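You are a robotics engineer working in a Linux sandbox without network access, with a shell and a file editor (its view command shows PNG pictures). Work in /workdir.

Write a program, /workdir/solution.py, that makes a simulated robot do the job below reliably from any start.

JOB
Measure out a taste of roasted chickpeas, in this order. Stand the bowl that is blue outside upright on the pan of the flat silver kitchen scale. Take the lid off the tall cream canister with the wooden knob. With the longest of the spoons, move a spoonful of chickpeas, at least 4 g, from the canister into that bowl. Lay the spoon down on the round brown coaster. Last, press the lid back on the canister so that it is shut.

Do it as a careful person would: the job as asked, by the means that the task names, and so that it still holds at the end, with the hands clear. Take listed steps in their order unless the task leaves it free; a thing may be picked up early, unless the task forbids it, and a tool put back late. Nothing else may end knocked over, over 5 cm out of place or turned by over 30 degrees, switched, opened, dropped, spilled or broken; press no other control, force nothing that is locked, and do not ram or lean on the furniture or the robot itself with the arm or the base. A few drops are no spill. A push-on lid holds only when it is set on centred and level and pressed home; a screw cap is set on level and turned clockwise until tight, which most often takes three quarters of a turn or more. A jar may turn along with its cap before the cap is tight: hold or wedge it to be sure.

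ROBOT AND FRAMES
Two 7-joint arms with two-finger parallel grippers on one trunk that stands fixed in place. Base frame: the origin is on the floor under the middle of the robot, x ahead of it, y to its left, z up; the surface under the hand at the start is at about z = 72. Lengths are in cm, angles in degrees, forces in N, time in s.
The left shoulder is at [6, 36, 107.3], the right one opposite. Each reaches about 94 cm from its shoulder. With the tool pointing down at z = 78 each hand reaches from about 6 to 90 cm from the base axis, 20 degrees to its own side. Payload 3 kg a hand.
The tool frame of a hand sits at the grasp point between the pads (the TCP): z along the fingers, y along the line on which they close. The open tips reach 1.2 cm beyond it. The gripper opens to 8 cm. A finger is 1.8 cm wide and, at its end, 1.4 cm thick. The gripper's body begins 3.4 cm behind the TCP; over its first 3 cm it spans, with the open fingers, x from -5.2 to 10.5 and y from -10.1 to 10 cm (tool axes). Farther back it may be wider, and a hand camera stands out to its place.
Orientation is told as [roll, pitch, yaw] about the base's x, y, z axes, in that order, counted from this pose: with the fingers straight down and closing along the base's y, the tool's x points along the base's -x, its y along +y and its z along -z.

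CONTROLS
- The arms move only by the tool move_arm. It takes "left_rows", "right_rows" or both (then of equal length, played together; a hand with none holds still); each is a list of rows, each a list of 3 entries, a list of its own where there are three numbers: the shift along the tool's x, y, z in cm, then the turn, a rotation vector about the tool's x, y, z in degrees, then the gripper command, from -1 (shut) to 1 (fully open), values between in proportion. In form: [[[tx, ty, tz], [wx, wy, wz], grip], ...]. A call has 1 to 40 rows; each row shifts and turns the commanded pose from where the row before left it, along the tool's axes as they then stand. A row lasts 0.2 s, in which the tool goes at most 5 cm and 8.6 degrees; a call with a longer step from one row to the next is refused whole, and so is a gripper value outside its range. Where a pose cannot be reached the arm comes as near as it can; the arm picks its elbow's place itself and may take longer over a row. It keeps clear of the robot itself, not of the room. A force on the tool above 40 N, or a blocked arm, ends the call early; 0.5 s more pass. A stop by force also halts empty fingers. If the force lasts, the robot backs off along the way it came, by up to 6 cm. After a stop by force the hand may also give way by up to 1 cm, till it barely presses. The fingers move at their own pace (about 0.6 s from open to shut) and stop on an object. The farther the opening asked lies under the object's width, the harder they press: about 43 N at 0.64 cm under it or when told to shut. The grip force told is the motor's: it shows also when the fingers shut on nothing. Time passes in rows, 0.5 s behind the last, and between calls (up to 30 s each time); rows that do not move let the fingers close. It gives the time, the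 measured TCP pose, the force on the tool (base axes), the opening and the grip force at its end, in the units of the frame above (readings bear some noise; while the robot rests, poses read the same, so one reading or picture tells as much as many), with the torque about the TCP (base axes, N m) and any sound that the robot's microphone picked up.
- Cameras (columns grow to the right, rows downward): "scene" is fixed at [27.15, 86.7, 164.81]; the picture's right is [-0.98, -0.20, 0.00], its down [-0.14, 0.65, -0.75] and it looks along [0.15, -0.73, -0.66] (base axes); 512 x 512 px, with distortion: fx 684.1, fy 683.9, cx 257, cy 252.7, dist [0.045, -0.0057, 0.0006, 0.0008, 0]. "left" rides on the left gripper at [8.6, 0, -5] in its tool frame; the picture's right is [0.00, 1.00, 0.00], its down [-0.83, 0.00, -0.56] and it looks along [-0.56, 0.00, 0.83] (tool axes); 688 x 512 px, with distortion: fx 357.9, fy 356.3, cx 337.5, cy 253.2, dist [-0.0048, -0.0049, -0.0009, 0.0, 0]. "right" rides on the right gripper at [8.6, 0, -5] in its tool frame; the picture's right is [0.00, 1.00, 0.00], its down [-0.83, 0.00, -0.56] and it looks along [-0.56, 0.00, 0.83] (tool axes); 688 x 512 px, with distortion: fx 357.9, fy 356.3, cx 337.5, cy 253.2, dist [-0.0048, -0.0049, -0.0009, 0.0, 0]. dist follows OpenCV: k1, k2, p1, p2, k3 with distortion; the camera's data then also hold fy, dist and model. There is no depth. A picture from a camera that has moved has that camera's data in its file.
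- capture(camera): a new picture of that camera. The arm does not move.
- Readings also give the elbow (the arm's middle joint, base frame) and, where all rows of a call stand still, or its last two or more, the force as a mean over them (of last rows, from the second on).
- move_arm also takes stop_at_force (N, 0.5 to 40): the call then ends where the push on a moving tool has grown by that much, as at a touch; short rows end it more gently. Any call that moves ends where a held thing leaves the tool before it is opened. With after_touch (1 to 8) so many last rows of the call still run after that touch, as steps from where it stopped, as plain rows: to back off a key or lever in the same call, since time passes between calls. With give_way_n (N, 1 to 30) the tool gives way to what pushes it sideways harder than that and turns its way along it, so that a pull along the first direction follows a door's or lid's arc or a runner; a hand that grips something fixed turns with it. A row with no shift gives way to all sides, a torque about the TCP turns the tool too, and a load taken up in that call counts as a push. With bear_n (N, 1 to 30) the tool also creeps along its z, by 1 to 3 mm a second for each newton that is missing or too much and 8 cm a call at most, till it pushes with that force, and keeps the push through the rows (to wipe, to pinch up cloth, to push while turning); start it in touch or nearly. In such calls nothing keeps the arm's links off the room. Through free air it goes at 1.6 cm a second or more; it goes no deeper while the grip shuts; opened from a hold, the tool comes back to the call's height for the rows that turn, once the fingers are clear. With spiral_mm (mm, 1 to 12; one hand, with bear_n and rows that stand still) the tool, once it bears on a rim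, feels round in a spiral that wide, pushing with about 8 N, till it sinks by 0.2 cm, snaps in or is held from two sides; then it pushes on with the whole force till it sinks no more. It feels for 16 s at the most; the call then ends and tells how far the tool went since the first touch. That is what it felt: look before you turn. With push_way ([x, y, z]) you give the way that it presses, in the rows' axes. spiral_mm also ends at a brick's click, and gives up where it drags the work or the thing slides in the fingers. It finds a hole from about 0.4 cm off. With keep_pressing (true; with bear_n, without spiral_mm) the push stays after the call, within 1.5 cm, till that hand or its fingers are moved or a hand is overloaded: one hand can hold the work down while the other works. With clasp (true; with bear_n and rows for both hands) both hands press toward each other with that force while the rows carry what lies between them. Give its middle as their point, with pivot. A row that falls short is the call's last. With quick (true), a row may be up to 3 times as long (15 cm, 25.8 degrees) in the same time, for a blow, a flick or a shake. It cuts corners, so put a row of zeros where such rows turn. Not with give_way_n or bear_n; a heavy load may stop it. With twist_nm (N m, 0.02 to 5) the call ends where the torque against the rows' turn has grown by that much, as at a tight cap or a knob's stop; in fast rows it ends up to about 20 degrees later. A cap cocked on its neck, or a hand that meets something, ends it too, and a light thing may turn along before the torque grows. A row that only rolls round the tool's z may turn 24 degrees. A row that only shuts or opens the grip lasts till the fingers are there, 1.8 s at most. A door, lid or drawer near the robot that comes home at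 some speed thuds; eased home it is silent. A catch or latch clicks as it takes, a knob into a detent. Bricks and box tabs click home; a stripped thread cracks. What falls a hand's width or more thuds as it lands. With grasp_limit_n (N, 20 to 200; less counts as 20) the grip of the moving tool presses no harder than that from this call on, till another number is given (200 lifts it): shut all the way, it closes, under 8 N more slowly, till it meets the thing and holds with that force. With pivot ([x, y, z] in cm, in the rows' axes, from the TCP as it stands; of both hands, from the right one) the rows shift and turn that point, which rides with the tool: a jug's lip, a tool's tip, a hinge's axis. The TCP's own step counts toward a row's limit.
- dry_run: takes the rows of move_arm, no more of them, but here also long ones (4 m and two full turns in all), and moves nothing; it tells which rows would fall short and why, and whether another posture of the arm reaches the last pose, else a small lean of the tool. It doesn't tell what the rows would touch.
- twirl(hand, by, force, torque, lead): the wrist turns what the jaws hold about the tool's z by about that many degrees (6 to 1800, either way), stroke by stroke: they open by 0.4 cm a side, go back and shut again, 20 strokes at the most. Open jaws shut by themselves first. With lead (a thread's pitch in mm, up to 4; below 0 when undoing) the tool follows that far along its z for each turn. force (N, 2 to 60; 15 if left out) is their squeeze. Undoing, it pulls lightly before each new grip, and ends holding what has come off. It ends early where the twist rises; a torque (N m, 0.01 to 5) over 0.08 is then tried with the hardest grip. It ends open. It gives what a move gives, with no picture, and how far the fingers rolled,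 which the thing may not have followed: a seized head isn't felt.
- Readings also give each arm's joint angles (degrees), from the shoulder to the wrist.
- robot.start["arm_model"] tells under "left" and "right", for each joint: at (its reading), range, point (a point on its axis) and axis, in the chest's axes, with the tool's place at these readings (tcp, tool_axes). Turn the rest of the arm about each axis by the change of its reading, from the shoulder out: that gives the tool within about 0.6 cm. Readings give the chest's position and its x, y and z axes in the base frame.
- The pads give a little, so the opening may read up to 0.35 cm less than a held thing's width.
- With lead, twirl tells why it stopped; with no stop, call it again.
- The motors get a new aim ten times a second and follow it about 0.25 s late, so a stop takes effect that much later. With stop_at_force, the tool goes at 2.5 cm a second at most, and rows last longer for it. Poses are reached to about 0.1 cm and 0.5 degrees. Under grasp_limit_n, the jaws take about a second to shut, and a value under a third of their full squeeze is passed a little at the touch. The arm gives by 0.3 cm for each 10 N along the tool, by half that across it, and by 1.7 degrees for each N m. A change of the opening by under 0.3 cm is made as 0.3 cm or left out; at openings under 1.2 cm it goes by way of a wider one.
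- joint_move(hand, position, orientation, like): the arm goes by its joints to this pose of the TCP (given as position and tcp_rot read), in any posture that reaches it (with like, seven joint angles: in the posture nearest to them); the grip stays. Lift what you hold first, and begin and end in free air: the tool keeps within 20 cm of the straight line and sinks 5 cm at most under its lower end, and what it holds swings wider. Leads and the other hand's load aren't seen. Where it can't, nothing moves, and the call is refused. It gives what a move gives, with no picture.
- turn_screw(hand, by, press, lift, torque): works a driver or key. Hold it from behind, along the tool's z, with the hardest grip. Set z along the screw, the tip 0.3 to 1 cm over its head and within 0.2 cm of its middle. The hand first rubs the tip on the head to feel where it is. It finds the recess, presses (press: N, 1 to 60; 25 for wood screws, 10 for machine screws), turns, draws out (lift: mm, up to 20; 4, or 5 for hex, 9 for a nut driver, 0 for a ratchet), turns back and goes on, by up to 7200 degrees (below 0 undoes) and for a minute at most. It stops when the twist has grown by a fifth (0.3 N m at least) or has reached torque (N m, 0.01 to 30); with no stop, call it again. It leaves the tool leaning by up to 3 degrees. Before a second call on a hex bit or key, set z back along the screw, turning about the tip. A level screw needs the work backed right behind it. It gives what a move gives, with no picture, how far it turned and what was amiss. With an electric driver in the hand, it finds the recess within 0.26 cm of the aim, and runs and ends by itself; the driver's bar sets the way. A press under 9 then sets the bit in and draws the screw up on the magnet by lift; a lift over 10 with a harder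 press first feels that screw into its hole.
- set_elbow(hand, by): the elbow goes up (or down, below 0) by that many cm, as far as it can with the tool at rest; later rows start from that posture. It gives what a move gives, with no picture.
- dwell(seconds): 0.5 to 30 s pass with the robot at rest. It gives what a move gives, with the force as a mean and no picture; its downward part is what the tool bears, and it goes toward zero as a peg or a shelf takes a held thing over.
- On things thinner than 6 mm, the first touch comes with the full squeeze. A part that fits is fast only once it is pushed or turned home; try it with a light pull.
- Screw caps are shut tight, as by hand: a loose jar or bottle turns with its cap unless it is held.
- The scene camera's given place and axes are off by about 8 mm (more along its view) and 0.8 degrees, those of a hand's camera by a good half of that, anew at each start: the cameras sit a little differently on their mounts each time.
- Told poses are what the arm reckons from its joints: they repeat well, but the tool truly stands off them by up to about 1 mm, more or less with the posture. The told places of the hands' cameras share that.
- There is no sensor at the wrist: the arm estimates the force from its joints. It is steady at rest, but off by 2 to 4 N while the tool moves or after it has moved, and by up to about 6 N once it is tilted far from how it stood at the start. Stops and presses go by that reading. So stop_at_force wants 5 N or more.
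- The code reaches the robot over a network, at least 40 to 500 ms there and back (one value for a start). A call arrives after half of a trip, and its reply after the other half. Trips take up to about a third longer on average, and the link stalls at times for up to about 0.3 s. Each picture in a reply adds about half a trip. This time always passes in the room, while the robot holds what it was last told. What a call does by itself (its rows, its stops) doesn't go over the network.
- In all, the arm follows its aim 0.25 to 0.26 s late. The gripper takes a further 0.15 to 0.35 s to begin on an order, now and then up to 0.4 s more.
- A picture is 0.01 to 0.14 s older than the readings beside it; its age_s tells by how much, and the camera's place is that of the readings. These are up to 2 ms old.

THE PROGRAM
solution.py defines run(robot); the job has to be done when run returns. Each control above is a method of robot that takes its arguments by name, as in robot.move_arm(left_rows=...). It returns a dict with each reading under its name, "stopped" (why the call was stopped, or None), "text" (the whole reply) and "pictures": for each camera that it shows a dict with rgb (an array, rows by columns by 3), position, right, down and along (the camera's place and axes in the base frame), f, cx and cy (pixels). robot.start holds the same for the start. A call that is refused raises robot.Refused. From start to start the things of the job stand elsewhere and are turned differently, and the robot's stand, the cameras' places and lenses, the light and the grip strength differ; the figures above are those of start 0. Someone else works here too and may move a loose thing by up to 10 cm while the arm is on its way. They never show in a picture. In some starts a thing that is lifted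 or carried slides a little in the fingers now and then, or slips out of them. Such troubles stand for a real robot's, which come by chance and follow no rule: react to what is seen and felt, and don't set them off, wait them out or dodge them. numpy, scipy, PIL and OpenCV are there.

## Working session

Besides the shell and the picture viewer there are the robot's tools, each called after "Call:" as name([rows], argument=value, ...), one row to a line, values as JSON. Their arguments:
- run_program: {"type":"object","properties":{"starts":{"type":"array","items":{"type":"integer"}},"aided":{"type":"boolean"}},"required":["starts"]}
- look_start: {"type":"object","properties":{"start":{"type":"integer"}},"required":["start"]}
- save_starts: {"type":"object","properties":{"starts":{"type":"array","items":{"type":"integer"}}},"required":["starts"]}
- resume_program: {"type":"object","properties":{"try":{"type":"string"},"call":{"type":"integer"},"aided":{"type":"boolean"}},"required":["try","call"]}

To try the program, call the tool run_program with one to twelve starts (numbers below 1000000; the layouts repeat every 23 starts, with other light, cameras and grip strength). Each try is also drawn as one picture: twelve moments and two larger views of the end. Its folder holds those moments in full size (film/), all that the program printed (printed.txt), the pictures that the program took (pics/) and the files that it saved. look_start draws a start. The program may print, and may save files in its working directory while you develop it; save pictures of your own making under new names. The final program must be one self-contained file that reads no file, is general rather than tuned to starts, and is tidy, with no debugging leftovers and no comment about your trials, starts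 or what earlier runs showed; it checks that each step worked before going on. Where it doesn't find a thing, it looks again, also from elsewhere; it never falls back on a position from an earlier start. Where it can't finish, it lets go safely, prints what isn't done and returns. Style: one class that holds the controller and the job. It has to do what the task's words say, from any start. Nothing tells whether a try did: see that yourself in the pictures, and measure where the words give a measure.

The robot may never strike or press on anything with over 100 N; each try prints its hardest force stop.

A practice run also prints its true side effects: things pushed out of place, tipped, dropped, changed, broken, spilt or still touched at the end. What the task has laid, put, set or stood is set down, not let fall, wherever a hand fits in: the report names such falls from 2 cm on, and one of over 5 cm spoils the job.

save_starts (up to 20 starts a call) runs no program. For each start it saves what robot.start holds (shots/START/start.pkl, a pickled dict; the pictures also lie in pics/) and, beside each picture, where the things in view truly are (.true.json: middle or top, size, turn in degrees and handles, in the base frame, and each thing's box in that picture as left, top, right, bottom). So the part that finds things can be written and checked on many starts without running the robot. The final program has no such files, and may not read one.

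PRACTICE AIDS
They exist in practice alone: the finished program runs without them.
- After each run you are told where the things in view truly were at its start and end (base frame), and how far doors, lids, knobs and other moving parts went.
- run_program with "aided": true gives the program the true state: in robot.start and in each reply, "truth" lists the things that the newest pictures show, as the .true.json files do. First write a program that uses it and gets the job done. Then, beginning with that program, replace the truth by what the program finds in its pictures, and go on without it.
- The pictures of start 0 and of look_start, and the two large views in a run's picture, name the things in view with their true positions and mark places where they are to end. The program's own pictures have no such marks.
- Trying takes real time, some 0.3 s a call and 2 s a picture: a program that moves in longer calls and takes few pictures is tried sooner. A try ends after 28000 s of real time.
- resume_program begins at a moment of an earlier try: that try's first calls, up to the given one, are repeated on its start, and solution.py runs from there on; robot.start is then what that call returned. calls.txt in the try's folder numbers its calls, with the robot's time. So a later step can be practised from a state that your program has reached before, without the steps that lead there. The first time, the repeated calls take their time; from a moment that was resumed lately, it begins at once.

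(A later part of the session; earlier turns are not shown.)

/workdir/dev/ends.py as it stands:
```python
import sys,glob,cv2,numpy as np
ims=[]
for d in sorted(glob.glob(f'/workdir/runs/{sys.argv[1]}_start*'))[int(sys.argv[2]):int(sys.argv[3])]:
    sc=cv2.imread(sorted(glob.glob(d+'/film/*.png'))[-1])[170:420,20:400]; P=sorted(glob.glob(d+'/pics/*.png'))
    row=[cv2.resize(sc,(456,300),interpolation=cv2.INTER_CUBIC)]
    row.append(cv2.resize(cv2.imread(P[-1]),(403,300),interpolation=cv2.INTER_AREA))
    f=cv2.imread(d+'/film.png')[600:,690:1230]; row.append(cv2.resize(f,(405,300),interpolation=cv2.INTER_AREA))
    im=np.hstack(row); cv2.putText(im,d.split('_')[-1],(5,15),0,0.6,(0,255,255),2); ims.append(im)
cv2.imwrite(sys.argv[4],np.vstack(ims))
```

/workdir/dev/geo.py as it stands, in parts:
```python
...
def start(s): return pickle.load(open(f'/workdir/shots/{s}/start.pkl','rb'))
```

Call:
run_program(starts=[181,182,183,184,185,186,187,188,189,190,191,192])

```text
start 181: the program ran to its end; ended at 241 s after 140 calls; force stops 0; side effects: none; picture: runs/059_start181/film.png
truly, at the start (base frame, cm): rinsing bowl middle [41.5, 16.1, 75.4], turned -58.0 degrees; kitchen scale pan top [50.8, -26.0, 73.8], turned -90.0 degrees; chickpea canister middle [63.0, -10.2, 78.7], turned 171.0 degrees; spoon middle [43.4, -1.0, 72.9], turned -10.0 degrees; coaster middle [79.3, -7.7, 72.3], turned 48.0 degrees; lid middle [63.0, -10.2, 86.3], turned 171.0 degrees; kitchen scale middle [49.0, -26.0, 72.9], turned -90.0 degrees; mug middle [71.4, 33.2, 84.4], turned -114.0 degrees; kitchen scale tare button middle [40.4, -31.5, 73.9], slid to -0.0 (shut 0.0, open 0.2); mug middle [78.3, 32.5, 84.4], turned -128.0 degrees; saucer middle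 [67.5, -35.5, 72.9], turned -90.0 degrees; tea cup middle [87.2, 33.1, 83.6], turned -97.0 degrees; teaspoon middle [78.0, -36.0, 72.7], turned 93.0 degrees; saucer middle [67.5, -52.0, 72.9], turned -90.0 degrees; paper napkin middle [72.5, 44.9, 81.2], its own corners [[65.7, 51.6, 83.7], [65.4, 38.1, 83.4], [80.4, 38.1, 80.8], [80.4, 51.7, 80.8]], 100% lying open; paper napkin middle [72.5, 45.0, 81.0], its own corners [[65.7, 51.7, 83.5], [65.4, 38.1, 83.2], [80.4, 38.2, 80.7], [80.4, 51.8, 80.7]], 98% lying open
truly, at the end (base frame, cm): rinsing bowl middle [50.9, -25.8, 77.2], turned -88.0 degrees; kitchen scale pan top [50.8, -26.0, 73.8], turned -90.0 degrees; chickpea canister middle [63.1, -10.3, 78.7], turned 172.0 degrees; spoon middle [79.5, -10.1, 73.2], turned 91.0 degrees; coaster middle [79.2, -7.6, 72.3], turned 47.0 degrees
truly, parts that move: kitchen scale tare button slides from 0 (shut) to 2 (open) mm: -0 at the start, -0 to -0 on the way, -0 at the end
Done, with 12 g of chickpeas in the bowl.

start 182: the program ran to its end; ended at 239 s after 134 calls; force stops 0; side effects: none; picture: runs/059_start182/film.png
truly, at the start (base frame, cm): rinsing bowl middle [36.9, 11.5, 75.4], turned -2.0 degrees; kitchen scale pan top [45.8, -26.0, 73.8], turned -90.0 degrees; chickpea canister middle [70.2, -7.1, 78.7], turned 125.0 degrees; spoon middle [39.7, -6.6, 72.9], turned -39.0 degrees; coaster middle [57.1, 10.5, 72.3], turned -167.0 degrees; mug middle [66.4, 33.2, 84.4], turned -114.0 degrees; mug middle [73.3, 32.5, 84.4], turned -128.0 degrees; lid middle [70.2, -7.1, 86.3], turned 125.0 degrees; tea cup middle [82.2, 33.1, 83.6], turned -97.0 degrees; paper napkin middle [67.5, 44.9, 81.2], its own corners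 [[60.7, 51.6, 83.7], [60.4, 38.0, 83.4], [75.4, 38.1, 80.8], [75.4, 51.7, 80.8]], 100% lying open; serving tray middle [80.0, 40.0, 82.0], turned -90.0 degrees; tea cup middle [89.7, 32.3, 83.6], turned -92.0 degrees; paper napkin middle [67.5, 44.9, 80.9], its own corners [[60.6, 51.6, 83.3], [60.4, 38.1, 83.1], [75.4, 38.1, 80.6], [75.4, 51.7, 80.6]], 100% lying open; paper napkin middle [67.5, 44.9, 80.8], its own corners [[60.6, 51.7, 83.2], [60.4, 38.1, 82.9], [75.4, 38.2, 80.5], [75.4, 51.8, 80.5]], 97% lying open; saucer middle [62.5, -35.5, 72.9], turned -90.0 degrees; teaspoon middle [73.0, -36.0, 72.7], turned 93.0 degrees
truly, at the end (base frame, cm): rinsing bowl middle [45.7, -26.2, 77.2], turned 55.0 degrees; kitchen scale pan top [45.8, -26.0, 73.8], turned -90.0 degrees; chickpea canister middle [70.2, -7.0, 78.7], turned 125.0 degrees; spoon middle [55.1, 12.0, 73.2], turned -31.0 degrees; coaster middle [57.2, 10.6, 72.3], turned -167.0 degrees
truly, parts that move: kitchen scale tare button slides from 0 (shut) to 2 (open) mm: -0 at the start, -0 to -0 on the way, -0 at the end
Done, with 14 g of chickpeas in the bowl.

start 183: the program ran to its end; ended at 285 s after 172 calls; force stops 0; side effects: none; picture: runs/059_start183/film.png
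truly, at the start (base frame, cm): rinsing bowl middle [39.3, 22.5, 75.4], turned 68.0 degrees; kitchen scale pan top [45.8, -21.0, 73.8], turned -90.0 degrees; chickpea canister middle [66.0, -6.0, 78.7], turned -171.0 degrees; spoon middle [44.0, 1.0, 72.9], turned 65.0 degrees; coaster middle [82.7, 3.7, 72.3], turned 1.0 degrees; lid middle [66.0, -6.0, 86.3], turned -171.0 degrees; kitchen scale middle [44.0, -21.0, 72.9], turned -90.0 degrees; mug middle [66.4, 38.2, 84.4], turned -114.0 degrees; kitchen scale tare button middle [35.4, -26.5, 73.9], slid to -0.0 (shut 0.0, open 0.2); saucer middle [62.5, -30.5, 72.9], turned -90.0 degrees; mug middle [73.3, 37.5, 84.4], turned -128.0 degrees; teaspoon middle [73.0, -31.0, 72.7], turned 93.0 degrees; saucer middle [62.5, -47.0, 72.9], turned -90.0 degrees; teaspoon middle [77.0, -31.0, 72.7], turned 86.0 degrees; paper napkin middle [67.5, 49.9, 81.2], its own corners [[60.7, 56.6, 83.7], [60.4, 43.0, 83.4], [75.4, 43.1, 80.8], [75.4, 56.7, 80.8]], 100% lying open; paper napkin middle [67.5, 49.9, 81.0], its own corners [[60.7, 56.7, 83.5], [60.4, 43.1, 83.2], [75.4, 43.2, 80.7], [75.4, 56.8, 80.7]], 98% lying open
truly, at the end (base frame, cm): rinsing bowl middle [45.6, -22.3, 77.2], turned -25.0 degrees; kitchen scale pan top [45.8, -21.0, 73.8], turned -90.0 degrees; chickpea canister middle [66.0, -6.1, 78.7], turned -171.0 degrees; spoon middle [82.1, 5.9, 73.2], turned -75.0 degrees; coaster middle [83.0, 3.3, 72.3], turned 1.0 degrees
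truly, parts that move: kitchen scale tare button slides from 0 (shut) to 2 (open) mm: -0 at the start, -0 to -0 on the way, -0 at the end
Trouble: the bowl slipped out of the fingers.
Trouble: the spoon slipped out of the fingers.
Done, with 13 g of chickpeas in the bowl.

start 184: the program ran to its end; ended at 252 s after 137 calls; force stops 0; side effects: none; picture: runs/059_start184/film.png
truly, at the start (base frame, cm): rinsing bowl middle [40.9, 17.2, 75.4], turned 161.0 degrees; kitchen scale pan top [50.8, -26.0, 73.8], turned -90.0 degrees; chickpea canister middle [67.4, -2.2, 78.7], turned 103.0 degrees; spoon middle [41.5, -3.7, 72.9], turned 42.0 degrees; coaster middle [67.8, 11.9, 72.3], turned 109.0 degrees; lid middle [67.4, -2.2, 86.3], turned 103.0 degrees; mug middle [71.4, 33.2, 84.4], turned -114.0 degrees; kitchen scale middle [49.0, -26.0, 72.9], turned -90.0 degrees; saucer middle [67.5, -35.5, 72.9], turned -90.0 degrees; kitchen scale tare button middle [40.4, -31.5, 73.9], slid to -0.0 (shut 0.0, open 0.2); mug middle [78.3, 32.5, 84.4], turned -128.0 degrees; paper napkin middle [72.5, 44.9, 81.2], its own corners [[65.7, 51.6, 83.7], [65.4, 38.0, 83.4], [80.4, 38.1, 80.8], [80.4, 51.7, 80.8]], 100% lying open; paper napkin middle [72.5, 44.9, 81.0], its own corners [[65.7, 51.7, 83.5], [65.4, 38.1, 83.2], [80.4, 38.2, 80.7], [80.4, 51.8, 80.7]], 98% lying open; teaspoon middle [78.0, -36.0, 72.7], turned 93.0 degrees; teaspoon middle [82.0, -36.0, 72.7], turned 86.0 degrees
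truly, at the end (base frame, cm): rinsing bowl middle [51.0, -25.9, 77.2], turned 143.0 degrees; kitchen scale pan top [50.8, -26.0, 73.8], turned -90.0 degrees; chickpea canister middle [67.4, -2.2, 78.7], turned 103.0 degrees; spoon middle [65.5, 12.5, 73.2], turned -14.0 degrees; coaster middle [67.9, 12.0, 72.3], turned 107.0 degrees
truly, parts that move: kitchen scale tare button slides from 0 (shut) to 2 (open) mm: -0 at the start, -0 to -0 on the way, -0 at the end
Done, with 9 g of chickpeas in the bowl.

start 185: the program ran to its end; ended at 276 s after 179 calls; force stops 0; side effects: none; picture: runs/059_start185/film.png
truly, at the start (base frame, cm): rinsing bowl middle [38.5, 17.4, 75.4], turned 91.0 degrees; kitchen scale pan top [50.8, -21.0, 73.8], turned -90.0 degrees; chickpea canister middle [66.4, -3.8, 78.7], turned -56.0 degrees; spoon middle [44.7, 4.8, 72.9], turned -4.0 degrees; coaster middle [77.6, 17.9, 72.3], turned 10.0 degrees; lid middle [66.4, -3.8, 86.3], turned -56.0 degrees; kitchen scale middle [49.0, -21.0, 72.9], turned -90.0 degrees; mug middle [71.4, 38.2, 84.4], turned -114.0 degrees; kitchen scale tare button middle [40.4, -26.5, 73.9], slid to -0.0 (shut 0.0, open 0.2); mug middle [78.3, 37.5, 84.4], turned -128.0 degrees; saucer middle [67.5, -30.5, 72.9], turned -90.0 degrees; paper napkin middle [72.5, 49.9, 81.2], its own corners [[65.7, 56.6, 83.7], [65.4, 43.0, 83.4], [80.4, 43.1, 80.8], [80.4, 56.7, 80.8]], 100% lying open; paper napkin middle [72.5, 49.9, 81.0], its own corners [[65.7, 56.7, 83.5], [65.4, 43.1, 83.2], [80.4, 43.2, 80.7], [80.4, 56.8, 80.7]], 98% lying open; paper napkin middle [72.5, 49.9, 80.9], its own corners [[65.6, 56.6, 83.3], [65.4, 43.1, 83.1], [80.4, 43.1, 80.6],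 [80.4, 56.7, 80.6]], 100% lying open; tea cup middle [87.2, 38.1, 83.6], turned -97.0 degrees; teaspoon middle [78.0, -31.0, 72.7], turned 93.0 degrees
truly, at the end (base frame, cm): rinsing bowl middle [51.0, -20.9, 77.2], turned 20.0 degrees; kitchen scale pan top [50.8, -21.0, 73.8], turned -90.0 degrees; chickpea canister middle [66.5, -3.9, 78.7], turned -56.0 degrees; spoon middle [75.8, 16.0, 73.2], turned 44.0 degrees; coaster middle [77.8, 17.9, 72.3], turned 10.0 degrees
truly, parts that move: kitchen scale tare button slides from 0 (shut) to 2 (open) mm: -0 at the start, -0 to -0 on the way, -0 at the end
Trouble: the bowl slipped out of the fingers.
Trouble: the lid has not snapped shut.
Done, with 11 g of chickpeas in the bowl.

start 186: the program ran to its end; ended at 315 s after 154 calls; force stops 0; side effects: none; picture: runs/059_start186/film.png
truly, at the start (base frame, cm): rinsing bowl middle [52.8, 22.7, 75.4], turned -160.0 degrees; kitchen scale pan top [55.8, -21.0, 73.8], turned -90.0 degrees; chickpea canister middle [69.8, -2.8, 78.7], turned -47.0 degrees; spoon middle [45.6, -0.7, 72.9], turned -122.0 degrees; coaster middle [87.7, 14.8, 72.3], turned 23.0 degrees; lid middle [69.8, -2.8, 86.3], turned -47.0 degrees; mug middle [76.4, 38.2, 84.4], turned -114.0 degrees; kitchen scale middle [54.0, -21.0, 72.9], turned -90.0 degrees; kitchen scale tare button middle [45.4, -26.5, 73.9], slid to -0.0 (shut 0.0, open 0.2); mug middle [83.3, 37.5, 84.4], turned -128.0 degrees; paper napkin middle [77.5, 49.9, 81.2], its own corners [[70.7, 56.6, 83.7], [70.4, 43.0, 83.4], [85.4, 43.1, 80.8], [85.4, 56.7, 80.8]], 100% lying open; paper napkin middle [77.5, 49.9, 81.0], its own corners [[70.7, 56.7, 83.5], [70.4, 43.1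, 83.2], [85.4, 43.2, 80.7], [85.4, 56.8, 80.7]], 98% lying open; paper napkin middle [77.5, 49.9, 80.9], its own corners [[70.6, 56.6, 83.3], [70.4, 43.1, 83.1], [85.4, 43.1, 80.6], [85.4, 56.7, 80.6]], 100% lying open; paper napkin middle [77.5, 49.9, 80.8], its own corners [[70.6, 56.7, 83.2], [70.4, 43.1, 82.9], [85.4, 43.2, 80.5], [85.4, 56.8, 80.5]], 97% lying open; saucer middle [72.5, -30.5, 72.9], turned -90.0 degrees; tea cup middle [92.2, 38.1, 83.6], turned -97.0 degrees
truly, at the end (base frame, cm): rinsing bowl middle [56.0, -21.2, 77.2], turned 124.0 degrees; kitchen scale pan top [55.8, -21.0, 73.8], turned -90.0 degrees; chickpea canister middle [70.0, -2.9, 78.7], turned -47.0 degrees; spoon middle [85.3, 14.4, 73.2], turned 15.0 degrees; coaster middle [87.6, 15.1, 72.3], turned 22.0 degrees
truly, parts that move: kitchen scale tare button slides from 0 (shut) to 2 (open) mm: -0 at the start, -0 to -0 on the way, -0 at the end
Done, with 12 g of chickpeas in the bowl.

start 187: the program ran to its end; ended at 277 s after 136 calls; force stops 1, the hardest at 40 N; side effects: none; picture: runs/059_start187/film.png
truly, at the start (base frame, cm): rinsing bowl middle [41.6, 25.0, 75.4], turned -88.0 degrees; kitchen scale pan top [50.8, -16.0, 73.8], turned -90.0 degrees; chickpea canister middle [69.9, 0.7, 78.7], turned -59.0 degrees; spoon middle [48.3, 6.2, 72.9], turned -64.0 degrees; coaster middle [90.6, 12.2, 72.3], turned -1.0 degrees; kitchen scale middle [49.0, -16.0, 72.9], turned -90.0 degrees; kitchen scale tare button middle [40.4, -21.5, 73.9], slid to -0.0 (shut 0.0, open 0.2); lid middle [69.9, 0.7, 86.3], turned -59.0 degrees; saucer middle [67.5, -25.5, 72.9], turned -90.0 degrees; teaspoon middle [78.0, -26.0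, 72.7], turned 93.0 degrees; saucer middle [67.5, -42.0, 72.9], turned -90.0 degrees; teaspoon middle [82.0, -26.0, 72.7], turned 86.0 degrees; mug middle [71.4, 43.2, 84.4], turned -114.0 degrees; milk jug middle [88.0, -35.0, 77.0], turned 60.0 degrees; mug middle [78.3, 42.5, 84.4], turned -128.0 degrees
truly, at the end (base frame, cm): rinsing bowl middle [50.9, -15.9, 77.2], turned 166.0 degrees; kitchen scale pan top [50.8, -16.0, 73.8], turned -90.0 degrees; chickpea canister middle [70.3, 0.7, 78.7], turned -59.0 degrees; spoon middle [88.4, 12.9, 73.2], turned -17.0 degrees; coaster middle [90.6, 11.9, 72.3], turned 0.0 degrees
truly, parts that move: kitchen scale tare button slides from 0 (shut) to 2 (open) mm: -0 at the start, -0 to -0 on the way, -0 at the end
Done, with 12 g of chickpeas in the bowl.

start 188: the program ran to its end; ended at 300 s after 160 calls; force stops 1, the hardest at 40 N; side effects: none; picture: runs/059_start188/film.png
truly, at the start (base frame, cm): rinsing bowl middle [51.8, 9.2, 75.4], turned -4.0 degrees; kitchen scale pan top [55.8, -26.0, 73.8], turned -90.0 degrees; chickpea canister middle [78.2, -12.6, 78.7], turned 170.0 degrees; spoon middle [50.6, -9.4, 72.9], turned 22.0 degrees; coaster middle [86.9, 9.1, 72.3], turned 16.0 degrees; kitchen scale tare button middle [45.4, -31.5, 73.9], slid to -0.0 (shut 0.0, open 0.2); kitchen scale middle [54.0, -26.0, 72.9], turned -90.0 degrees; mug middle [76.4, 33.2, 84.4], turned -114.0 degrees; lid middle [78.2, -12.6, 86.3], turned 170.0 degrees; saucer middle [72.5, -35.5, 72.9], turned -90.0 degrees; mug middle [83.3, 32.5, 84.4], turned -128.0 degrees; saucer middle [72.5, -52.0, 72.9], turned -90.0 degrees; teaspoon middle [83.0, -36.0, 72.7], turned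 93.0 degrees
truly, at the end (base frame, cm): rinsing bowl middle [55.9, -27.8, 77.2], turned 13.0 degrees; kitchen scale pan top [55.8, -26.0, 73.8], turned -90.0 degrees; chickpea canister middle [78.1, -12.6, 78.7], turned 170.0 degrees; spoon middle [84.6, 9.2, 73.2], turned -1.0 degrees; coaster middle [87.0, 9.2, 72.3], turned 15.0 degrees
truly, parts that move: kitchen scale tare button slides from 0 (shut) to 2 (open) mm: -0 at the start, -0 to -0 on the way, -0 at the end
Done, with 9 g of chickpeas in the bowl.

start 189: the program ran to its end; ended at 286 s after 153 calls; force stops 0; side effects: none; picture: runs/059_start189/film.png
truly, at the start (base frame, cm): rinsing bowl middle [39.4, 27.0, 75.4], turned -80.0 degrees; kitchen scale pan top [45.8, -16.0, 73.8], turned -90.0 degrees; chickpea canister middle [67.8, 3.5, 78.7], turned -111.0 degrees; spoon middle [36.8, 6.0, 72.9], turned 38.0 degrees; coaster middle [58.8, 17.7, 72.3], turned -11.0 degrees; mug middle [66.4, 43.2, 84.4], turned -114.0 degrees; lid middle [67.8, 3.5, 86.3], turned -111.0 degrees; saucer middle [62.5, -25.5, 72.9], turned -90.0 degrees; mug middle [73.3, 42.5, 84.4], turned -128.0 degrees; teaspoon middle [73.0, -26.0, 72.7], turned 93.0 degrees; teaspoon middle [77.0, -26.0, 72.7], turned 86.0 degrees; kitchen scale middle [44.0, -16.0, 72.9], turned -90.0 degrees; sugar bowl lid middle [90.0, -22.5, 79.6], turned -90.0 degrees; milk jug middle [83.0, -35.0, 77.0], turned 60.0 degrees; paper napkin middle [67.5, 54.9, 81.2], its own corners [[60.7, 61.6, 83.7], [60.4, 48.0, 83.4], [75.4, 48.1, 80.8], [75.4, 61.7, 80.8]], 100% lying open; paper napkin middle [67.5, 54.9, 81.0], its own corners [[60.7, 61.7, 83.5], [60.4, 48.1, 83.2], [75.4, 48.2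, 80.7], [75.4, 61.8, 80.7]], 98% lying open
truly, at the end (base frame, cm): rinsing bowl middle [45.6, -16.1, 77.2], turned 176.0 degrees; kitchen scale pan top [45.8, -16.0, 73.8], turned -90.0 degrees; chickpea canister middle [67.9, 3.6, 78.7], turned -111.0 degrees; spoon middle [56.8, 16.7, 73.2], turned 31.0 degrees; coaster middle [59.0, 18.2, 72.3], turned -11.0 degrees
truly, parts that move: kitchen scale tare button slides from 0 (shut) to 2 (open) mm: -0 at the start, -0 to -0 on the way, -0 at the end
Trouble: the bowl slipped out of the fingers.
Done, with 9 g of chickpeas in the bowl.

start 190: the program ran to its end; ended at 309 s after 178 calls; force stops 0; side effects: none; picture: runs/059_start190/film.png
truly, at the start (base frame, cm): rinsing bowl middle [53.6, 16.9, 75.4], turned -80.0 degrees; kitchen scale pan top [55.8, -21.0, 73.8], turned -90.0 degrees; chickpea canister middle [68.6, -2.5, 78.7], turned 26.0 degrees; spoon middle [48.1, -0.9, 72.9], turned 35.0 degrees; coaster middle [88.6, 14.6, 72.3], turned 166.0 degrees; mug middle [76.4, 38.2, 84.4], turned -114.0 degrees; kitchen scale middle [54.0, -21.0, 72.9], turned -90.0 degrees; lid middle [68.6, -2.5, 86.3], turned 26.0 degrees; mug middle [83.3, 37.5, 84.4], turned -128.0 degrees; saucer middle [72.5, -30.5, 72.9], turned -90.0 degrees; kitchen scale tare button middle [45.4, -26.5, 73.9], slid to -0.0 (shut 0.0, open 0.2); paper napkin middle [77.5, 49.9, 81.2], its own corners [[70.7, 56.6, 83.7], [70.4, 43.1, 83.4], [85.4, 43.1, 80.8], [85.4, 56.7, 80.8]], 100% lying open; paper napkin middle [77.5, 50.0, 81.0], its own corners [[70.7, 56.7, 83.5], [70.4, 43.1, 83.2], [85.4, 43.2, 80.7], [85.4, 56.8, 80.7]], 98% lying open; paper napkin middle [77.5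, 49.9, 80.9], its own corners [[70.6, 56.6, 83.3], [70.4, 43.1, 83.1], [85.4, 43.1, 80.6], [85.4, 56.7, 80.6]], 100% lying open; teaspoon middle [83.0, -31.0, 72.7], turned 93.0 degrees; saucer middle [72.5, -47.0, 72.9], turned -90.0 degrees
truly, at the end (base frame, cm): rinsing bowl middle [56.1, -22.9, 77.2], turned -105.0 degrees; kitchen scale pan top [55.8, -21.0, 73.8], turned -90.0 degrees; chickpea canister middle [68.8, -2.5, 78.7], turned 26.0 degrees; spoon middle [86.1, 14.1, 73.2], turned 13.0 degrees; coaster middle [88.8, 14.6, 72.3], turned 167.0 degrees
truly, parts that move: kitchen scale tare button slides from 0 (shut) to 2 (open) mm: -0 at the start, -0 to -0 on the way, -0 at the end
Trouble: the bowl slipped out of the fingers.
Done, with 11 g of chickpeas in the bowl.

start 191: the program ran to its end; ended at 221 s after 132 calls; force stops 0; side effects: none; picture: runs/059_start191/film.png
truly, at the start (base frame, cm): rinsing bowl middle [42.6, 21.1, 75.4], turned -142.0 degrees; kitchen scale pan top [50.8, -21.0, 73.8], turned -90.0 degrees; chickpea canister middle [65.9, -3.6, 78.7], turned 129.0 degrees; spoon middle [42.9, 4.4, 72.9], turned -165.0 degrees; coaster middle [90.0, 14.2, 72.3], turned 20.0 degrees; mug middle [71.4, 38.2, 84.4], turned -114.0 degrees; lid middle [65.9, -3.6, 86.3], turned 129.0 degrees; mug middle [78.3, 37.5, 84.4], turned -128.0 degrees; paper napkin middle [72.5, 49.9, 81.2], its own corners [[65.7, 56.6, 83.7], [65.4, 43.0, 83.4], [80.4, 43.1, 80.8], [80.4, 56.7, 80.8]], 100% lying open; paper napkin middle [72.5, 49.9, 81.0], its own corners [[65.7, 56.7, 83.5], [65.4, 43.1, 83.2], [80.4, 43.2, 80.7], [80.4, 56.8, 80.7]], 98% lying open; paper napkin middle [72.5, 49.9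, 80.9], its own corners [[65.6, 56.6, 83.3], [65.4, 43.1, 83.1], [80.4, 43.1, 80.6], [80.4, 56.7, 80.6]], 100% lying open; paper napkin middle [72.5, 49.9, 80.8], its own corners [[65.6, 56.7, 83.2], [65.4, 43.1, 82.9], [80.4, 43.2, 80.5], [80.4, 56.8, 80.5]], 97% lying open; kitchen scale middle [49.0, -21.0, 72.9], turned -90.0 degrees; tea cup middle [87.2, 38.1, 83.6], turned -97.0 degrees; serving tray middle [85.0, 45.0, 82.0], turned -90.0 degrees; saucer middle [67.5, -30.5, 72.9], turned -90.0 degrees
truly, at the end (base frame, cm): rinsing bowl middle [51.0, -20.9, 77.2], turned 130.0 degrees; kitchen scale pan top [50.8, -21.0, 73.8], turned -90.0 degrees; chickpea canister middle [66.1, -3.7, 78.7], turned 129.0 degrees; spoon middle [87.6, 14.6, 73.2], turned 2.0 degrees; coaster middle [90.0, 15.0, 72.3], turned 20.0 degrees
truly, parts that move: kitchen scale tare button slides from 0 (shut) to 2 (open) mm: -0 at the start, -0 to -0 on the way, -0 at the end
Done, with 10 g of chickpeas in the bowl.

start 192: the program ran to its end; ended at 286 s after 160 calls; force stops 0; side effects: none; picture: runs/059_start192/film.png
truly, at the start (base frame, cm): rinsing bowl middle [36.6, 26.4, 75.4], turned -49.0 degrees; kitchen scale pan top [45.8, -16.0, 73.8], turned -90.0 degrees; chickpea canister middle [59.3, 19.3, 78.7], turned 173.0 degrees; spoon middle [53.5, 5.6, 72.9], turned 30.0 degrees; coaster middle [79.3, 22.1, 72.3], turned 180.0 degrees; mug middle [66.4, 43.2, 84.4], turned -114.0 degrees; mug middle [73.3, 42.5, 84.4], turned -128.0 degrees; lid middle [59.3, 19.3, 86.3], turned 173.0 degrees; paper napkin middle [67.5, 54.9, 81.2], its own corners [[60.7, 61.6, 83.7], [60.4, 48.1, 83.4], [75.4, 48.1, 80.8], [75.4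, 61.7, 80.8]], 100% lying open; paper napkin middle [67.5, 55.0, 81.0], its own corners [[60.7, 61.7, 83.5], [60.4, 48.1, 83.2], [75.4, 48.2, 80.7], [75.4, 61.8, 80.7]], 98% lying open; paper napkin middle [67.5, 54.9, 80.9], its own corners [[60.6, 61.6, 83.3], [60.4, 48.1, 83.1], [75.4, 48.1, 80.6], [75.4, 61.7, 80.6]], 100% lying open; paper napkin middle [67.5, 55.0, 80.8], its own corners [[60.6, 61.7, 83.2], [60.4, 48.1, 82.9], [75.4, 48.2, 80.5], [75.4, 61.8, 80.5]], 97% lying open; kitchen scale middle [44.0, -16.0, 72.9], turned -90.0 degrees; tea cup middle [82.2, 43.1, 83.6], turned -97.0 degrees; serving tray middle [80.0, 50.0, 82.0], turned -90.0 degrees; kitchen scale tare button middle [35.4, -21.5, 73.9], slid to -0.0 (shut 0.0, open 0.2)
truly, at the end (base frame, cm): rinsing bowl middle [45.5, -17.6, 77.2], turned -20.0 degrees; kitchen scale pan top [45.8, -16.0, 73.8], turned -90.0 degrees; chickpea canister middle [59.2, 19.2, 78.7], turned 173.0 degrees; spoon middle [78.6, 19.8, 73.2], turned 75.0 degrees; coaster middle [79.3, 22.1, 72.3], turned 180.0 degrees
truly, parts that move: kitchen scale tare button slides from 0 (shut) to 2 (open) mm: -0 at the start, -0 to -0 on the way, -0 at the end
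Done, with 11 g of chickpeas in the bowl.
```

```bash
cd /workdir/dev; python3 ends.py 059 0 4 m0.png; python3 ends.py 059 4 8 m1.png; python3 ends.py 059 8 12 m2.png; for s in 187 188; do echo == $s; grep -v "move_arm$\|capture$\|dry_run$" ../runs/059_start$s/calls.txt | head; tail -22 ../runs/059_start$s/calls.txt | tr '\n' ';'; echo; done; ls ../runs/059_start187/film
```

```text
== 187
115 233.7 s capture;116 237.0 s move_arm;117 237.4 s capture;118 238.6 s move_arm;119 242.5 s move_arm;120 242.8 s capture;121 246.5 s move_arm;122 248.3 s move_arm;123 248.8 s capture;124 251.2 s move_arm;125 251.6 s capture;126 252.4 s dry_run;127 256.8 s move_arm;128 257.1 s capture;129 257.7 s capture;130 259.0 s move_arm;131 264.1 s move_arm;132 266.0 s move_arm;133 267.9 s move_arm;134 270.8 s move_arm;135 271.1 s capture;136 276.6 s move_arm;
== 188
139 253.4 s capture;140 259.5 s move_arm;141 265.2 s move_arm;142 265.4 s capture;143 266.3 s move_arm;144 270.0 s move_arm;145 270.2 s capture;146 273.6 s move_arm;147 275.3 s move_arm;148 275.5 s capture;149 277.7 s move_arm;150 277.9 s capture;151 278.4 s dry_run;152 283.0 s move_arm;153 283.2 s capture;154 283.5 s capture;155 284.6 s move_arm;156 289.9 s move_arm;157 291.6 s move_arm;158 294.3 s move_arm;159 294.5 s capture;160 299.5 s move_arm;
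00_0s.png
01_26s.png
02_45s.png
03_57s.png
04_72s.png
05_91s.png
06_113s.png
07_142s.png
08_175s.png
09_195s.png
10_233s.png
11_277s.png
```

View /workdir/dev/m0.png

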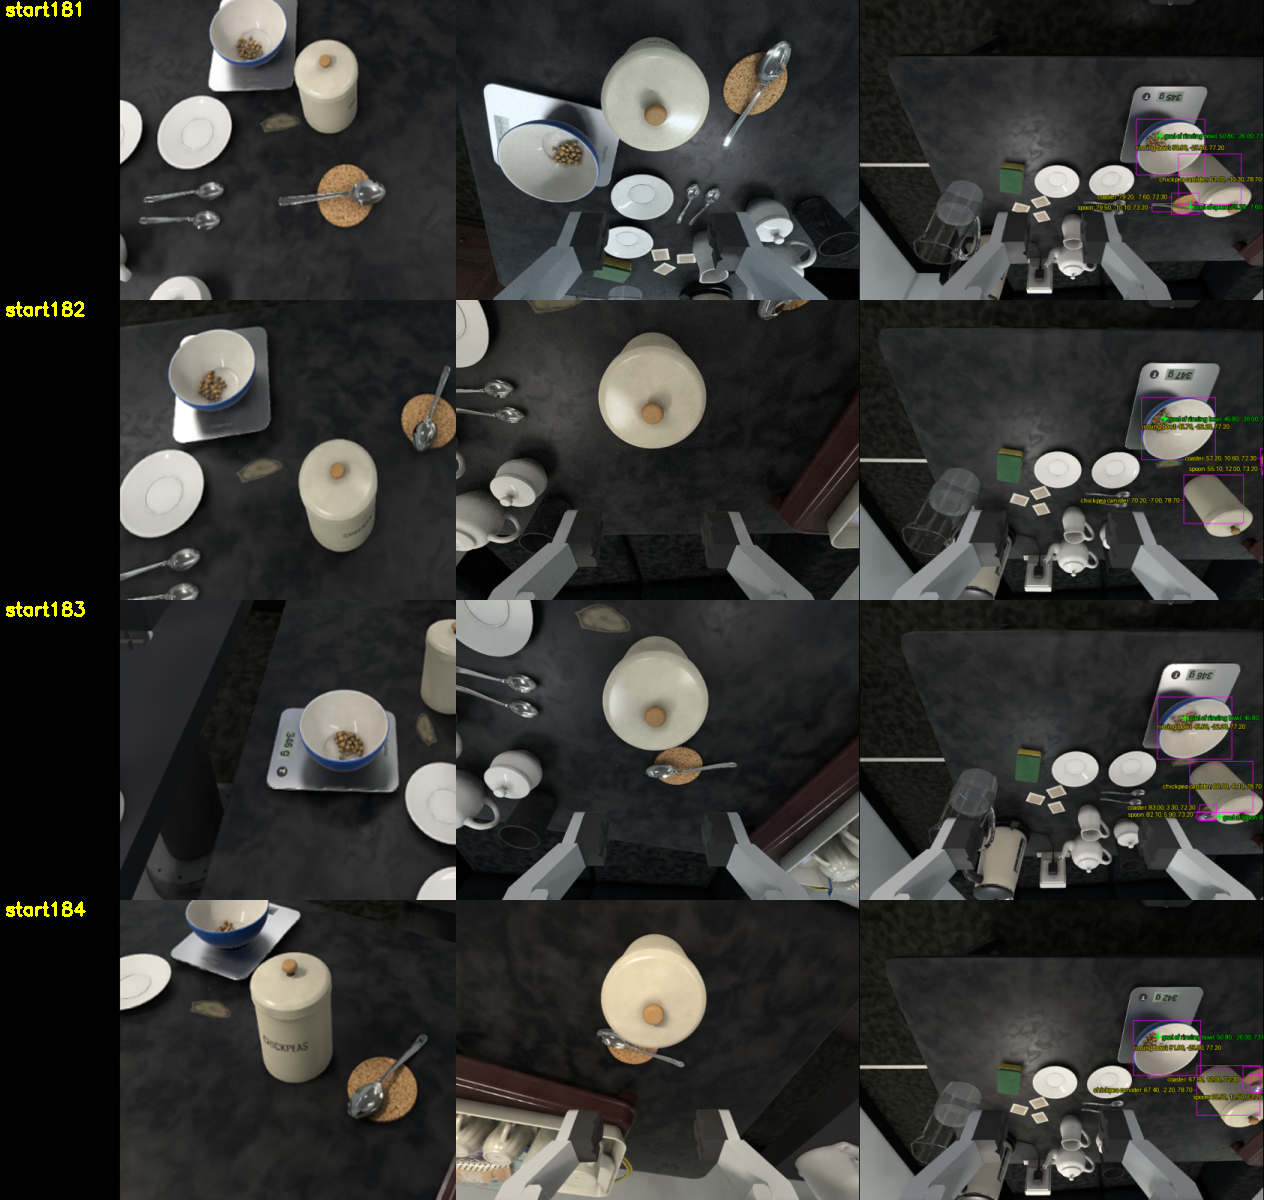

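View /workdir/dev/m1.png

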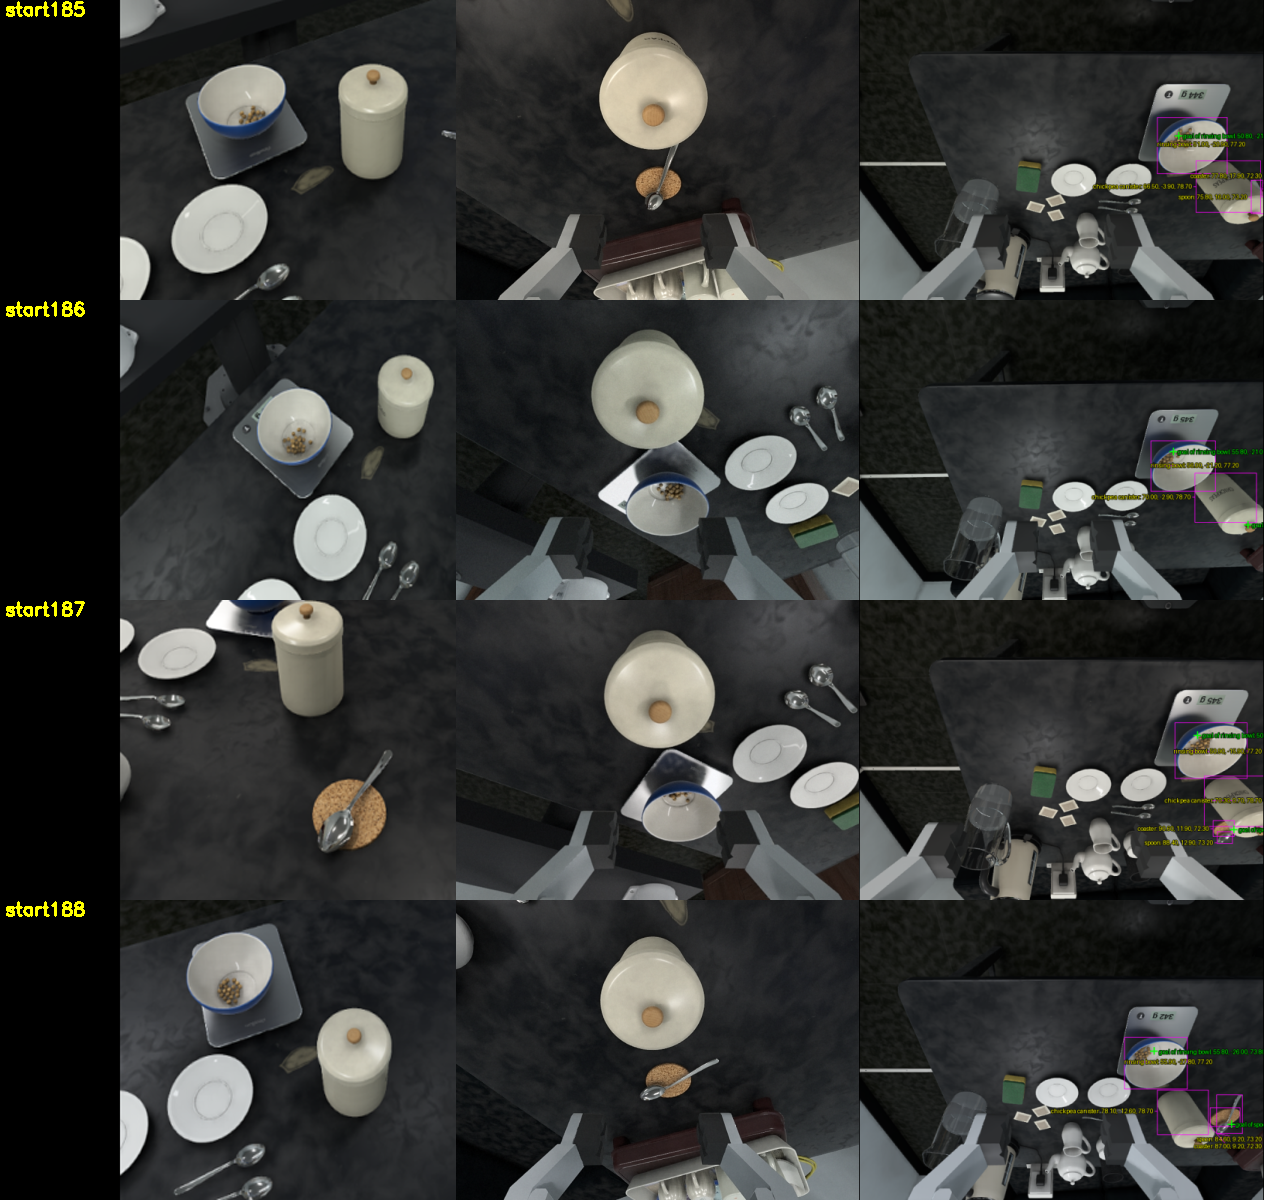

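View /workdir/dev/m2.png

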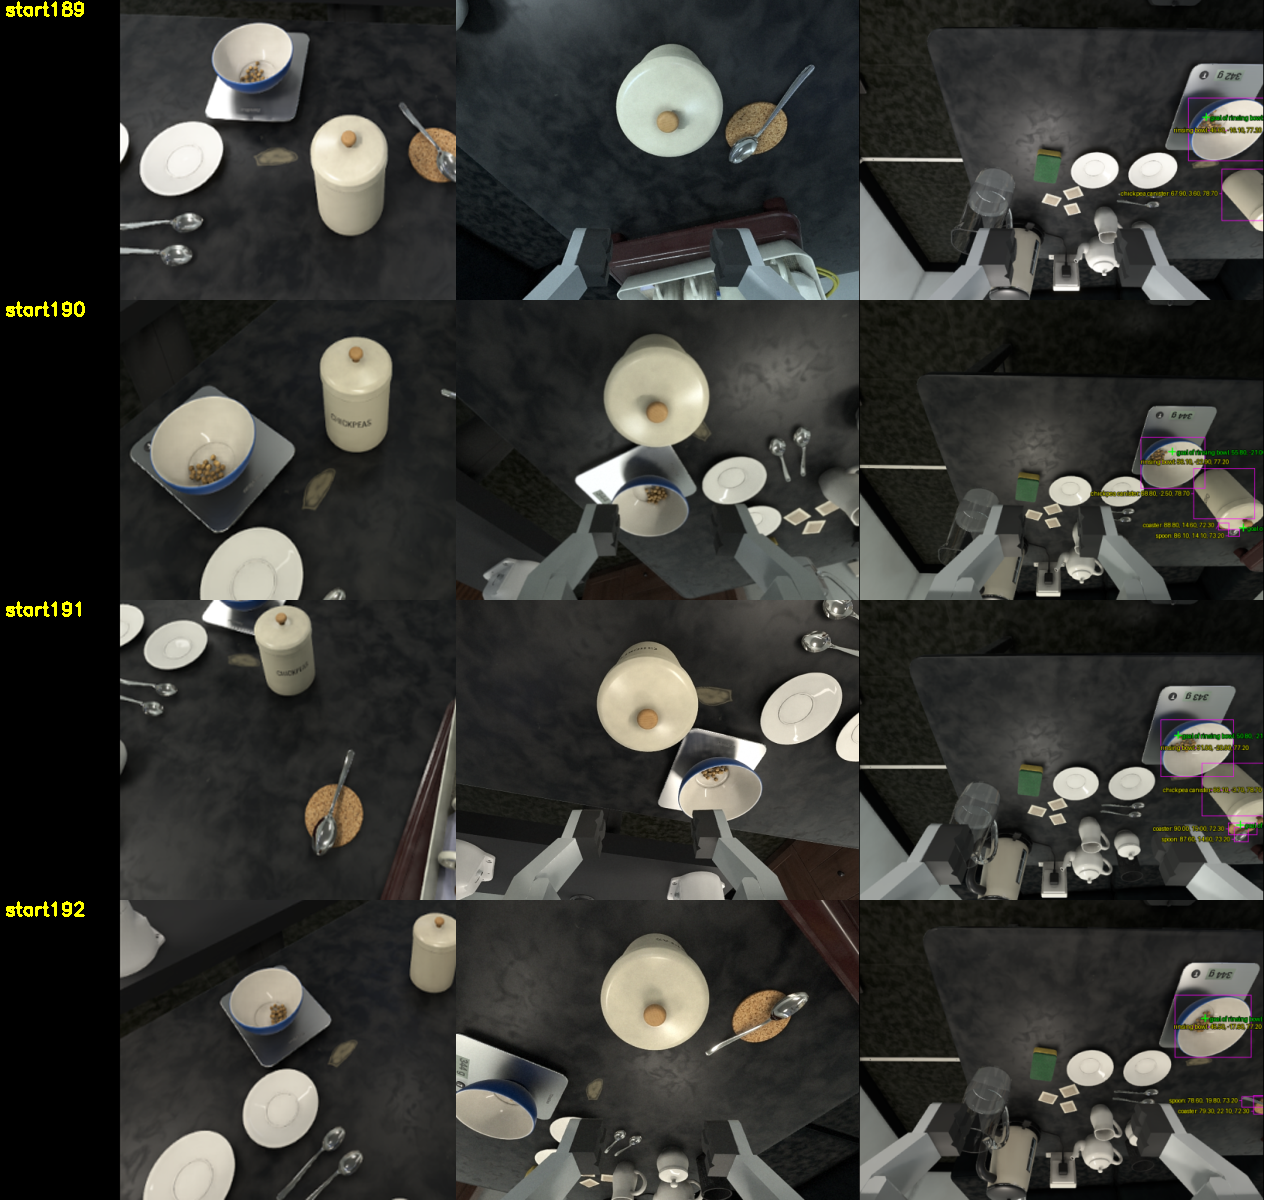

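```bash
cd /workdir; for s in 187 188; do echo == $s; awk '{t=$2; printf "%s:%s(%.1f) ", $1, substr($4,1,1), t-p; p=t}' runs/059_start$s/calls.txt; echo; done; cat > solution.py <<'E'
def run(robot):
    print(robot.start["text"][:900]); print(robot.start["stopped"])
E
```

```text
== 187
1:m(1.8) 2:c(0.3) 3:c(0.5) 4:m(2.2) 5:c(0.4) 6:c(0.5) 7:m(3.7) 8:c(0.4) 9:c(0.5) 10:m(15.5) 11:m(2.5) 12:c(0.4) 13:m(1.3) 14:m(3.9) 15:c(0.3) 16:m(3.7) 17:m(2.1) 18:c(0.3) 19:m(1.5) 20:m(1.2) 21:c(0.4) 22:d(0.6) 23:m(1.4) 24:m(1.2) 25:m(1.3) 26:m(1.3) 27:m(1.3) 28:m(1.2) 29:m(1.3) 30:m(1.2) 31:m(1.3) 32:m(1.2) 33:m(1.3) 34:m(1.3) 35:m(1.3) 36:m(1.3) 37:m(1.5) 38:m(1.2) 39:m(1.3) 40:m(1.1) 41:c(0.3) 42:c(0.6) 43:m(1.3) 44:m(2.9) 45:m(1.9) 46:m(2.8) 47:c(0.4) 48:d(0.5) 49:m(3.3) 50:c(0.5) 51:m(4.0) 52:c(0.4) 53:m(1.4) 54:m(3.7) 55:c(0.3) 56:m(3.7) 57:m(1.8) 58:c(0.4) 59:m(2.5) 60:c(0.3) 61:m(4.9) 62:c(0.4) 63:m(3.1) 64:m(1.9) 65:m(2.9) 66:c(0.3) 67:d(0.6) 68:m(2.6) 69:c(0.5) 70:m(7.3) 71:c(0.4) 72:m(1.3) 73:m(3.9) 74:c(0.3) 75:m(4.1) 76:m(1.1) 77:m(1.8) 78:c(0.4) 79:m(2.1) 80:c(0.4) 81:d(1.6) 82:m(9.2) 83:m(3.2) 84:c(0.4) 85:c(1.4) 86:m(1.3) 87:m(3.0) 88:m(3.4) 89:m(3.7) 90:m(7.3) 91:d(0.5) 92:m(7.5) 93:c(0.4) 94:m(1.2) 95:m(7.4) 96:m(1.7) 97:m(1.4) 98:m(1.7) 99:d(0.4) 100:m(3.8) 101:c(0.4) 102:d(0.6) 103:m(7.2) 104:c(0.4) 105:d(0.8) 106:m(9.3) 107:m(1.7) 108:c(0.3) 109:c(1.5) 110:m(1.2) 111:m(3.5) 112:m(2.2) 113:m(2.9) 114:c(0.3) 115:c(0.6) 116:m(3.3) 117:c(0.4) 118:m(1.2) 119:m(3.9) 120:c(0.3) 121:m(3.7) 122:m(1.8) 123:c(0.5) 124:m(2.4) 125:c(0.4) 126:d(0.8) 127:m(4.4) 128:c(0.3) 129:c(0.6) 130:m(1.3) 131:m(5.1) 132:m(1.9) 133:m(1.9) 134:m(2.9) 135:c(0.3) 136:m(5.5) 
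== 188
1:m(1.9) 2:c(0.1) 3:c(0.5) 4:m(2.0) 5:c(0.1) 6:c(0.3) 7:m(3.4) 8:c(0.2) 9:c(0.3) 10:m(15.6) 11:m(2.3) 12:c(0.2) 13:m(1.0) 14:m(3.9) 15:c(0.1) 16:m(3.4) 17:m(1.9) 18:m(2.2) 19:m(1.7) 20:c(0.2) 21:m(1.6) 22:c(0.2) 23:m(1.0) 24:m(3.7) 25:c(0.2) 26:m(3.4) 27:m(1.7) 28:c(0.2) 29:m(1.2) 30:m(1.2) 31:c(0.2) 32:d(0.3) 33:m(1.1) 34:m(1.1) 35:m(1.1) 36:m(1.1) 37:m(1.1) 38:m(1.2) 39:m(1.1) 40:m(1.1) 41:m(1.2) 42:m(1.1) 43:m(1.1) 44:m(1.0) 45:m(1.2) 46:m(1.1) 47:m(1.0) 48:c(0.2) 49:c(0.4) 50:m(1.0) 51:m(2.9) 52:m(1.7) 53:m(2.7) 54:c(0.1) 55:d(0.3) 56:m(3.9) 57:c(0.2) 58:m(6.4) 59:m(4.9) 60:c(0.2) 61:m(1.2) 62:m(3.5) 63:c(0.1) 64:m(3.4) 65:m(2.1) 66:c(0.2) 67:m(2.2) 68:c(0.2) 69:m(5.0) 70:c(0.2) 71:m(3.0) 72:m(1.8) 73:m(2.7) 74:c(0.2) 75:d(0.3) 76:m(3.5) 77:c(0.2) 78:m(3.1) 79:c(0.2) 80:m(1.0) 81:m(3.5) 82:c(0.2) 83:m(3.8) 84:m(0.9) 85:m(1.7) 86:c(0.2) 87:m(1.6) 88:c(0.2) 89:d(1.2) 90:m(5.7) 91:c(0.1) 92:c(1.2) 93:m(1.1) 94:m(2.9) 95:m(3.1) 96:m(3.5) 97:m(6.5) 98:d(0.2) 99:m(7.4) 100:c(0.2) 101:m(1.0) 102:m(7.3) 103:m(1.5) 104:m(1.3) 105:m(1.3) 106:d(0.2) 107:m(3.7) 108:c(0.2) 109:d(0.3) 110:m(6.5) 111:c(0.2) 112:m(4.3) 113:c(0.2) 114:m(4.1) 115:m(1.5) 116:m(2.6) 117:c(0.2) 118:m(4.9) 119:m(5.0) 120:c(0.2) 121:m(1.2) 122:m(3.7) 123:c(0.1) 124:m(3.9) 125:m(0.9) 126:m(1.7) 127:c(0.2) 128:m(1.6) 129:c(0.2) 130:d(1.2) 131:m(5.3) 132:c(0.2) 133:c(1.1) 134:m(1.0) 135:m(3.3) 136:m(1.1) 137:m(2.7) 138:c(0.2) 139:c(0.3) 140:m(6.1) 141:m(5.7) 142:c(0.2) 143:m(0.9) 144:m(3.7) 145:c(0.2) 146:m(3.4) 147:m(1.7) 148:c(0.2) 149:m(2.2) 150:c(0.2) 151:d(0.5) 152:m(4.6) 153:c(0.2) 154:c(0.3) 155:m(1.1) 156:m(5.3) 157:m(1.7) 158:m(2.7) 159:c(0.2) 160:m(5.0) 
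```

Call:
resume_program(try="059_start187", call=131)

```text
start 187: the program ran to its end; ended at 264 s after 0 calls; force stops 0; side effects: chickpea canister/cap is still touched; picture: runs/060_start187/film.png
truly, at the start (base frame, cm): rinsing bowl middle [41.6, 25.0, 75.4], turned -88.0 degrees; kitchen scale pan top [50.8, -16.0, 73.8], turned -90.0 degrees; chickpea canister middle [69.9, 0.7, 78.7], turned -59.0 degrees; spoon middle [48.3, 6.2, 72.9], turned -64.0 degrees; coaster middle [90.6, 12.2, 72.3], turned -1.0 degrees; kitchen scale middle [49.0, -16.0, 72.9], turned -90.0 degrees; kitchen scale tare button middle [40.4, -21.5, 73.9], slid to -0.0 (shut 0.0, open 0.2); lid middle [69.9, 0.7, 86.3], turned -59.0 degrees; saucer middle [67.5, -25.5, 72.9], turned -90.0 degrees; teaspoon middle [78.0, -26.0, 72.7], turned 93.0 degrees; saucer middle [67.5, -42.0, 72.9], turned -90.0 degrees; teaspoon middle [82.0, -26.0, 72.7], turned 86.0 degrees; mug middle [71.4, 43.2, 84.4], turned -114.0 degrees; milk jug middle [88.0, -35.0, 77.0], turned 60.0 degrees; mug middle [78.3, 42.5, 84.4], turned -128.0 degrees
truly, at the end (base frame, cm): rinsing bowl middle [50.9, -15.9, 77.2], turned 166.0 degrees; kitchen scale pan top [50.8, -16.0, 73.8], turned -90.0 degrees; chickpea canister middle [70.2, 0.7, 78.7], turned -59.0 degrees; spoon middle [88.4, 12.9, 73.2], turned -17.0 degrees; coaster middle [90.6, 11.9, 72.3], turned 0.0 degrees; lid middle [70.2, 0.7, 86.4], turned -44.0 degrees; teaspoon middle [78.0, -26.0, 72.7], turned 93.0 degrees; saucer middle [67.5, -25.5, 72.9], turned -90.0 degrees; kitchen scale middle [49.0, -16.0, 72.9], turned -90.0 degrees; teaspoon middle [82.0, -26.0, 72.7], turned 86.0 degrees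; sugar bowl lid middle [95.0, -22.5, 79.6], turned -90.0 degrees; sugar bowl middle [95.0, -22.5, 75.2], turned -90.0 degrees; kitchen scale tare button middle [40.4, -21.5, 73.9], slid to -0.0 (shut 0.0, open 0.2); milk jug middle [88.0, -35.0, 77.0], turned 60.0 degrees; mug middle [71.4, 43.2, 84.4], turned -114.0 degrees; mug middle [78.3, 42.5, 84.4], turned -128.0 degrees
truly, parts that move: kitchen scale tare button slides from 0 (shut) to 2 (open) mm: -0 at the start, -0 to -0 on the way, -0 at the end
clock: 264.1
left_position: [70.17, 0.58, 88.21]
left_tcp_rot: [0.0, 0.0, -149.9]
left_wrist_force: [0.7, 1.8, -0.9]
left_moment: [-0.11, 0.03, -0.17]
left_gripper_width: 1.94
left_gripper_force: 40.7
left_joint angles: [4.5, 50.8, 34.0, 78.3, -30.0, 59.9, -106.2]
left_elbow: [34.4, 29.12, 122.0]
right_position: [31.9, -51.83, 114.9]
right_tcp_rot: [0.2, 0.0, -0.3]
right_wrist_force: [-1.8, -0.8, 0.0]
right_moment: [0.12, -0.01, 0.14]
right_gripper_width: 7.99
right_gripper_force: 0.1
right_joint angles: [-19.5, -48.1, -9.1, 148.2, -6.7, 79.7, -24.1]
right_elbow: [-11.48, -31.2, 134.5]
left joints allow a turn about the tool's z of: [110.0, -250.0]
chest position: [0.03, 0.0, 107.3]
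chest axes: [[1.0, 0.0, -0.0001], [0.0, 1.0, 0.0], [0.0001, 0.0, 1.0]]
stopped in row 21 (left hand): the force on the tool changed by as much as was asked; the commanded pose now lies on the row's line, as f
stopped in row 21 (left hand): the force on the tool changed by as much as was asked; the commanded pose now lies on the row's line, as far along as the tool got
```

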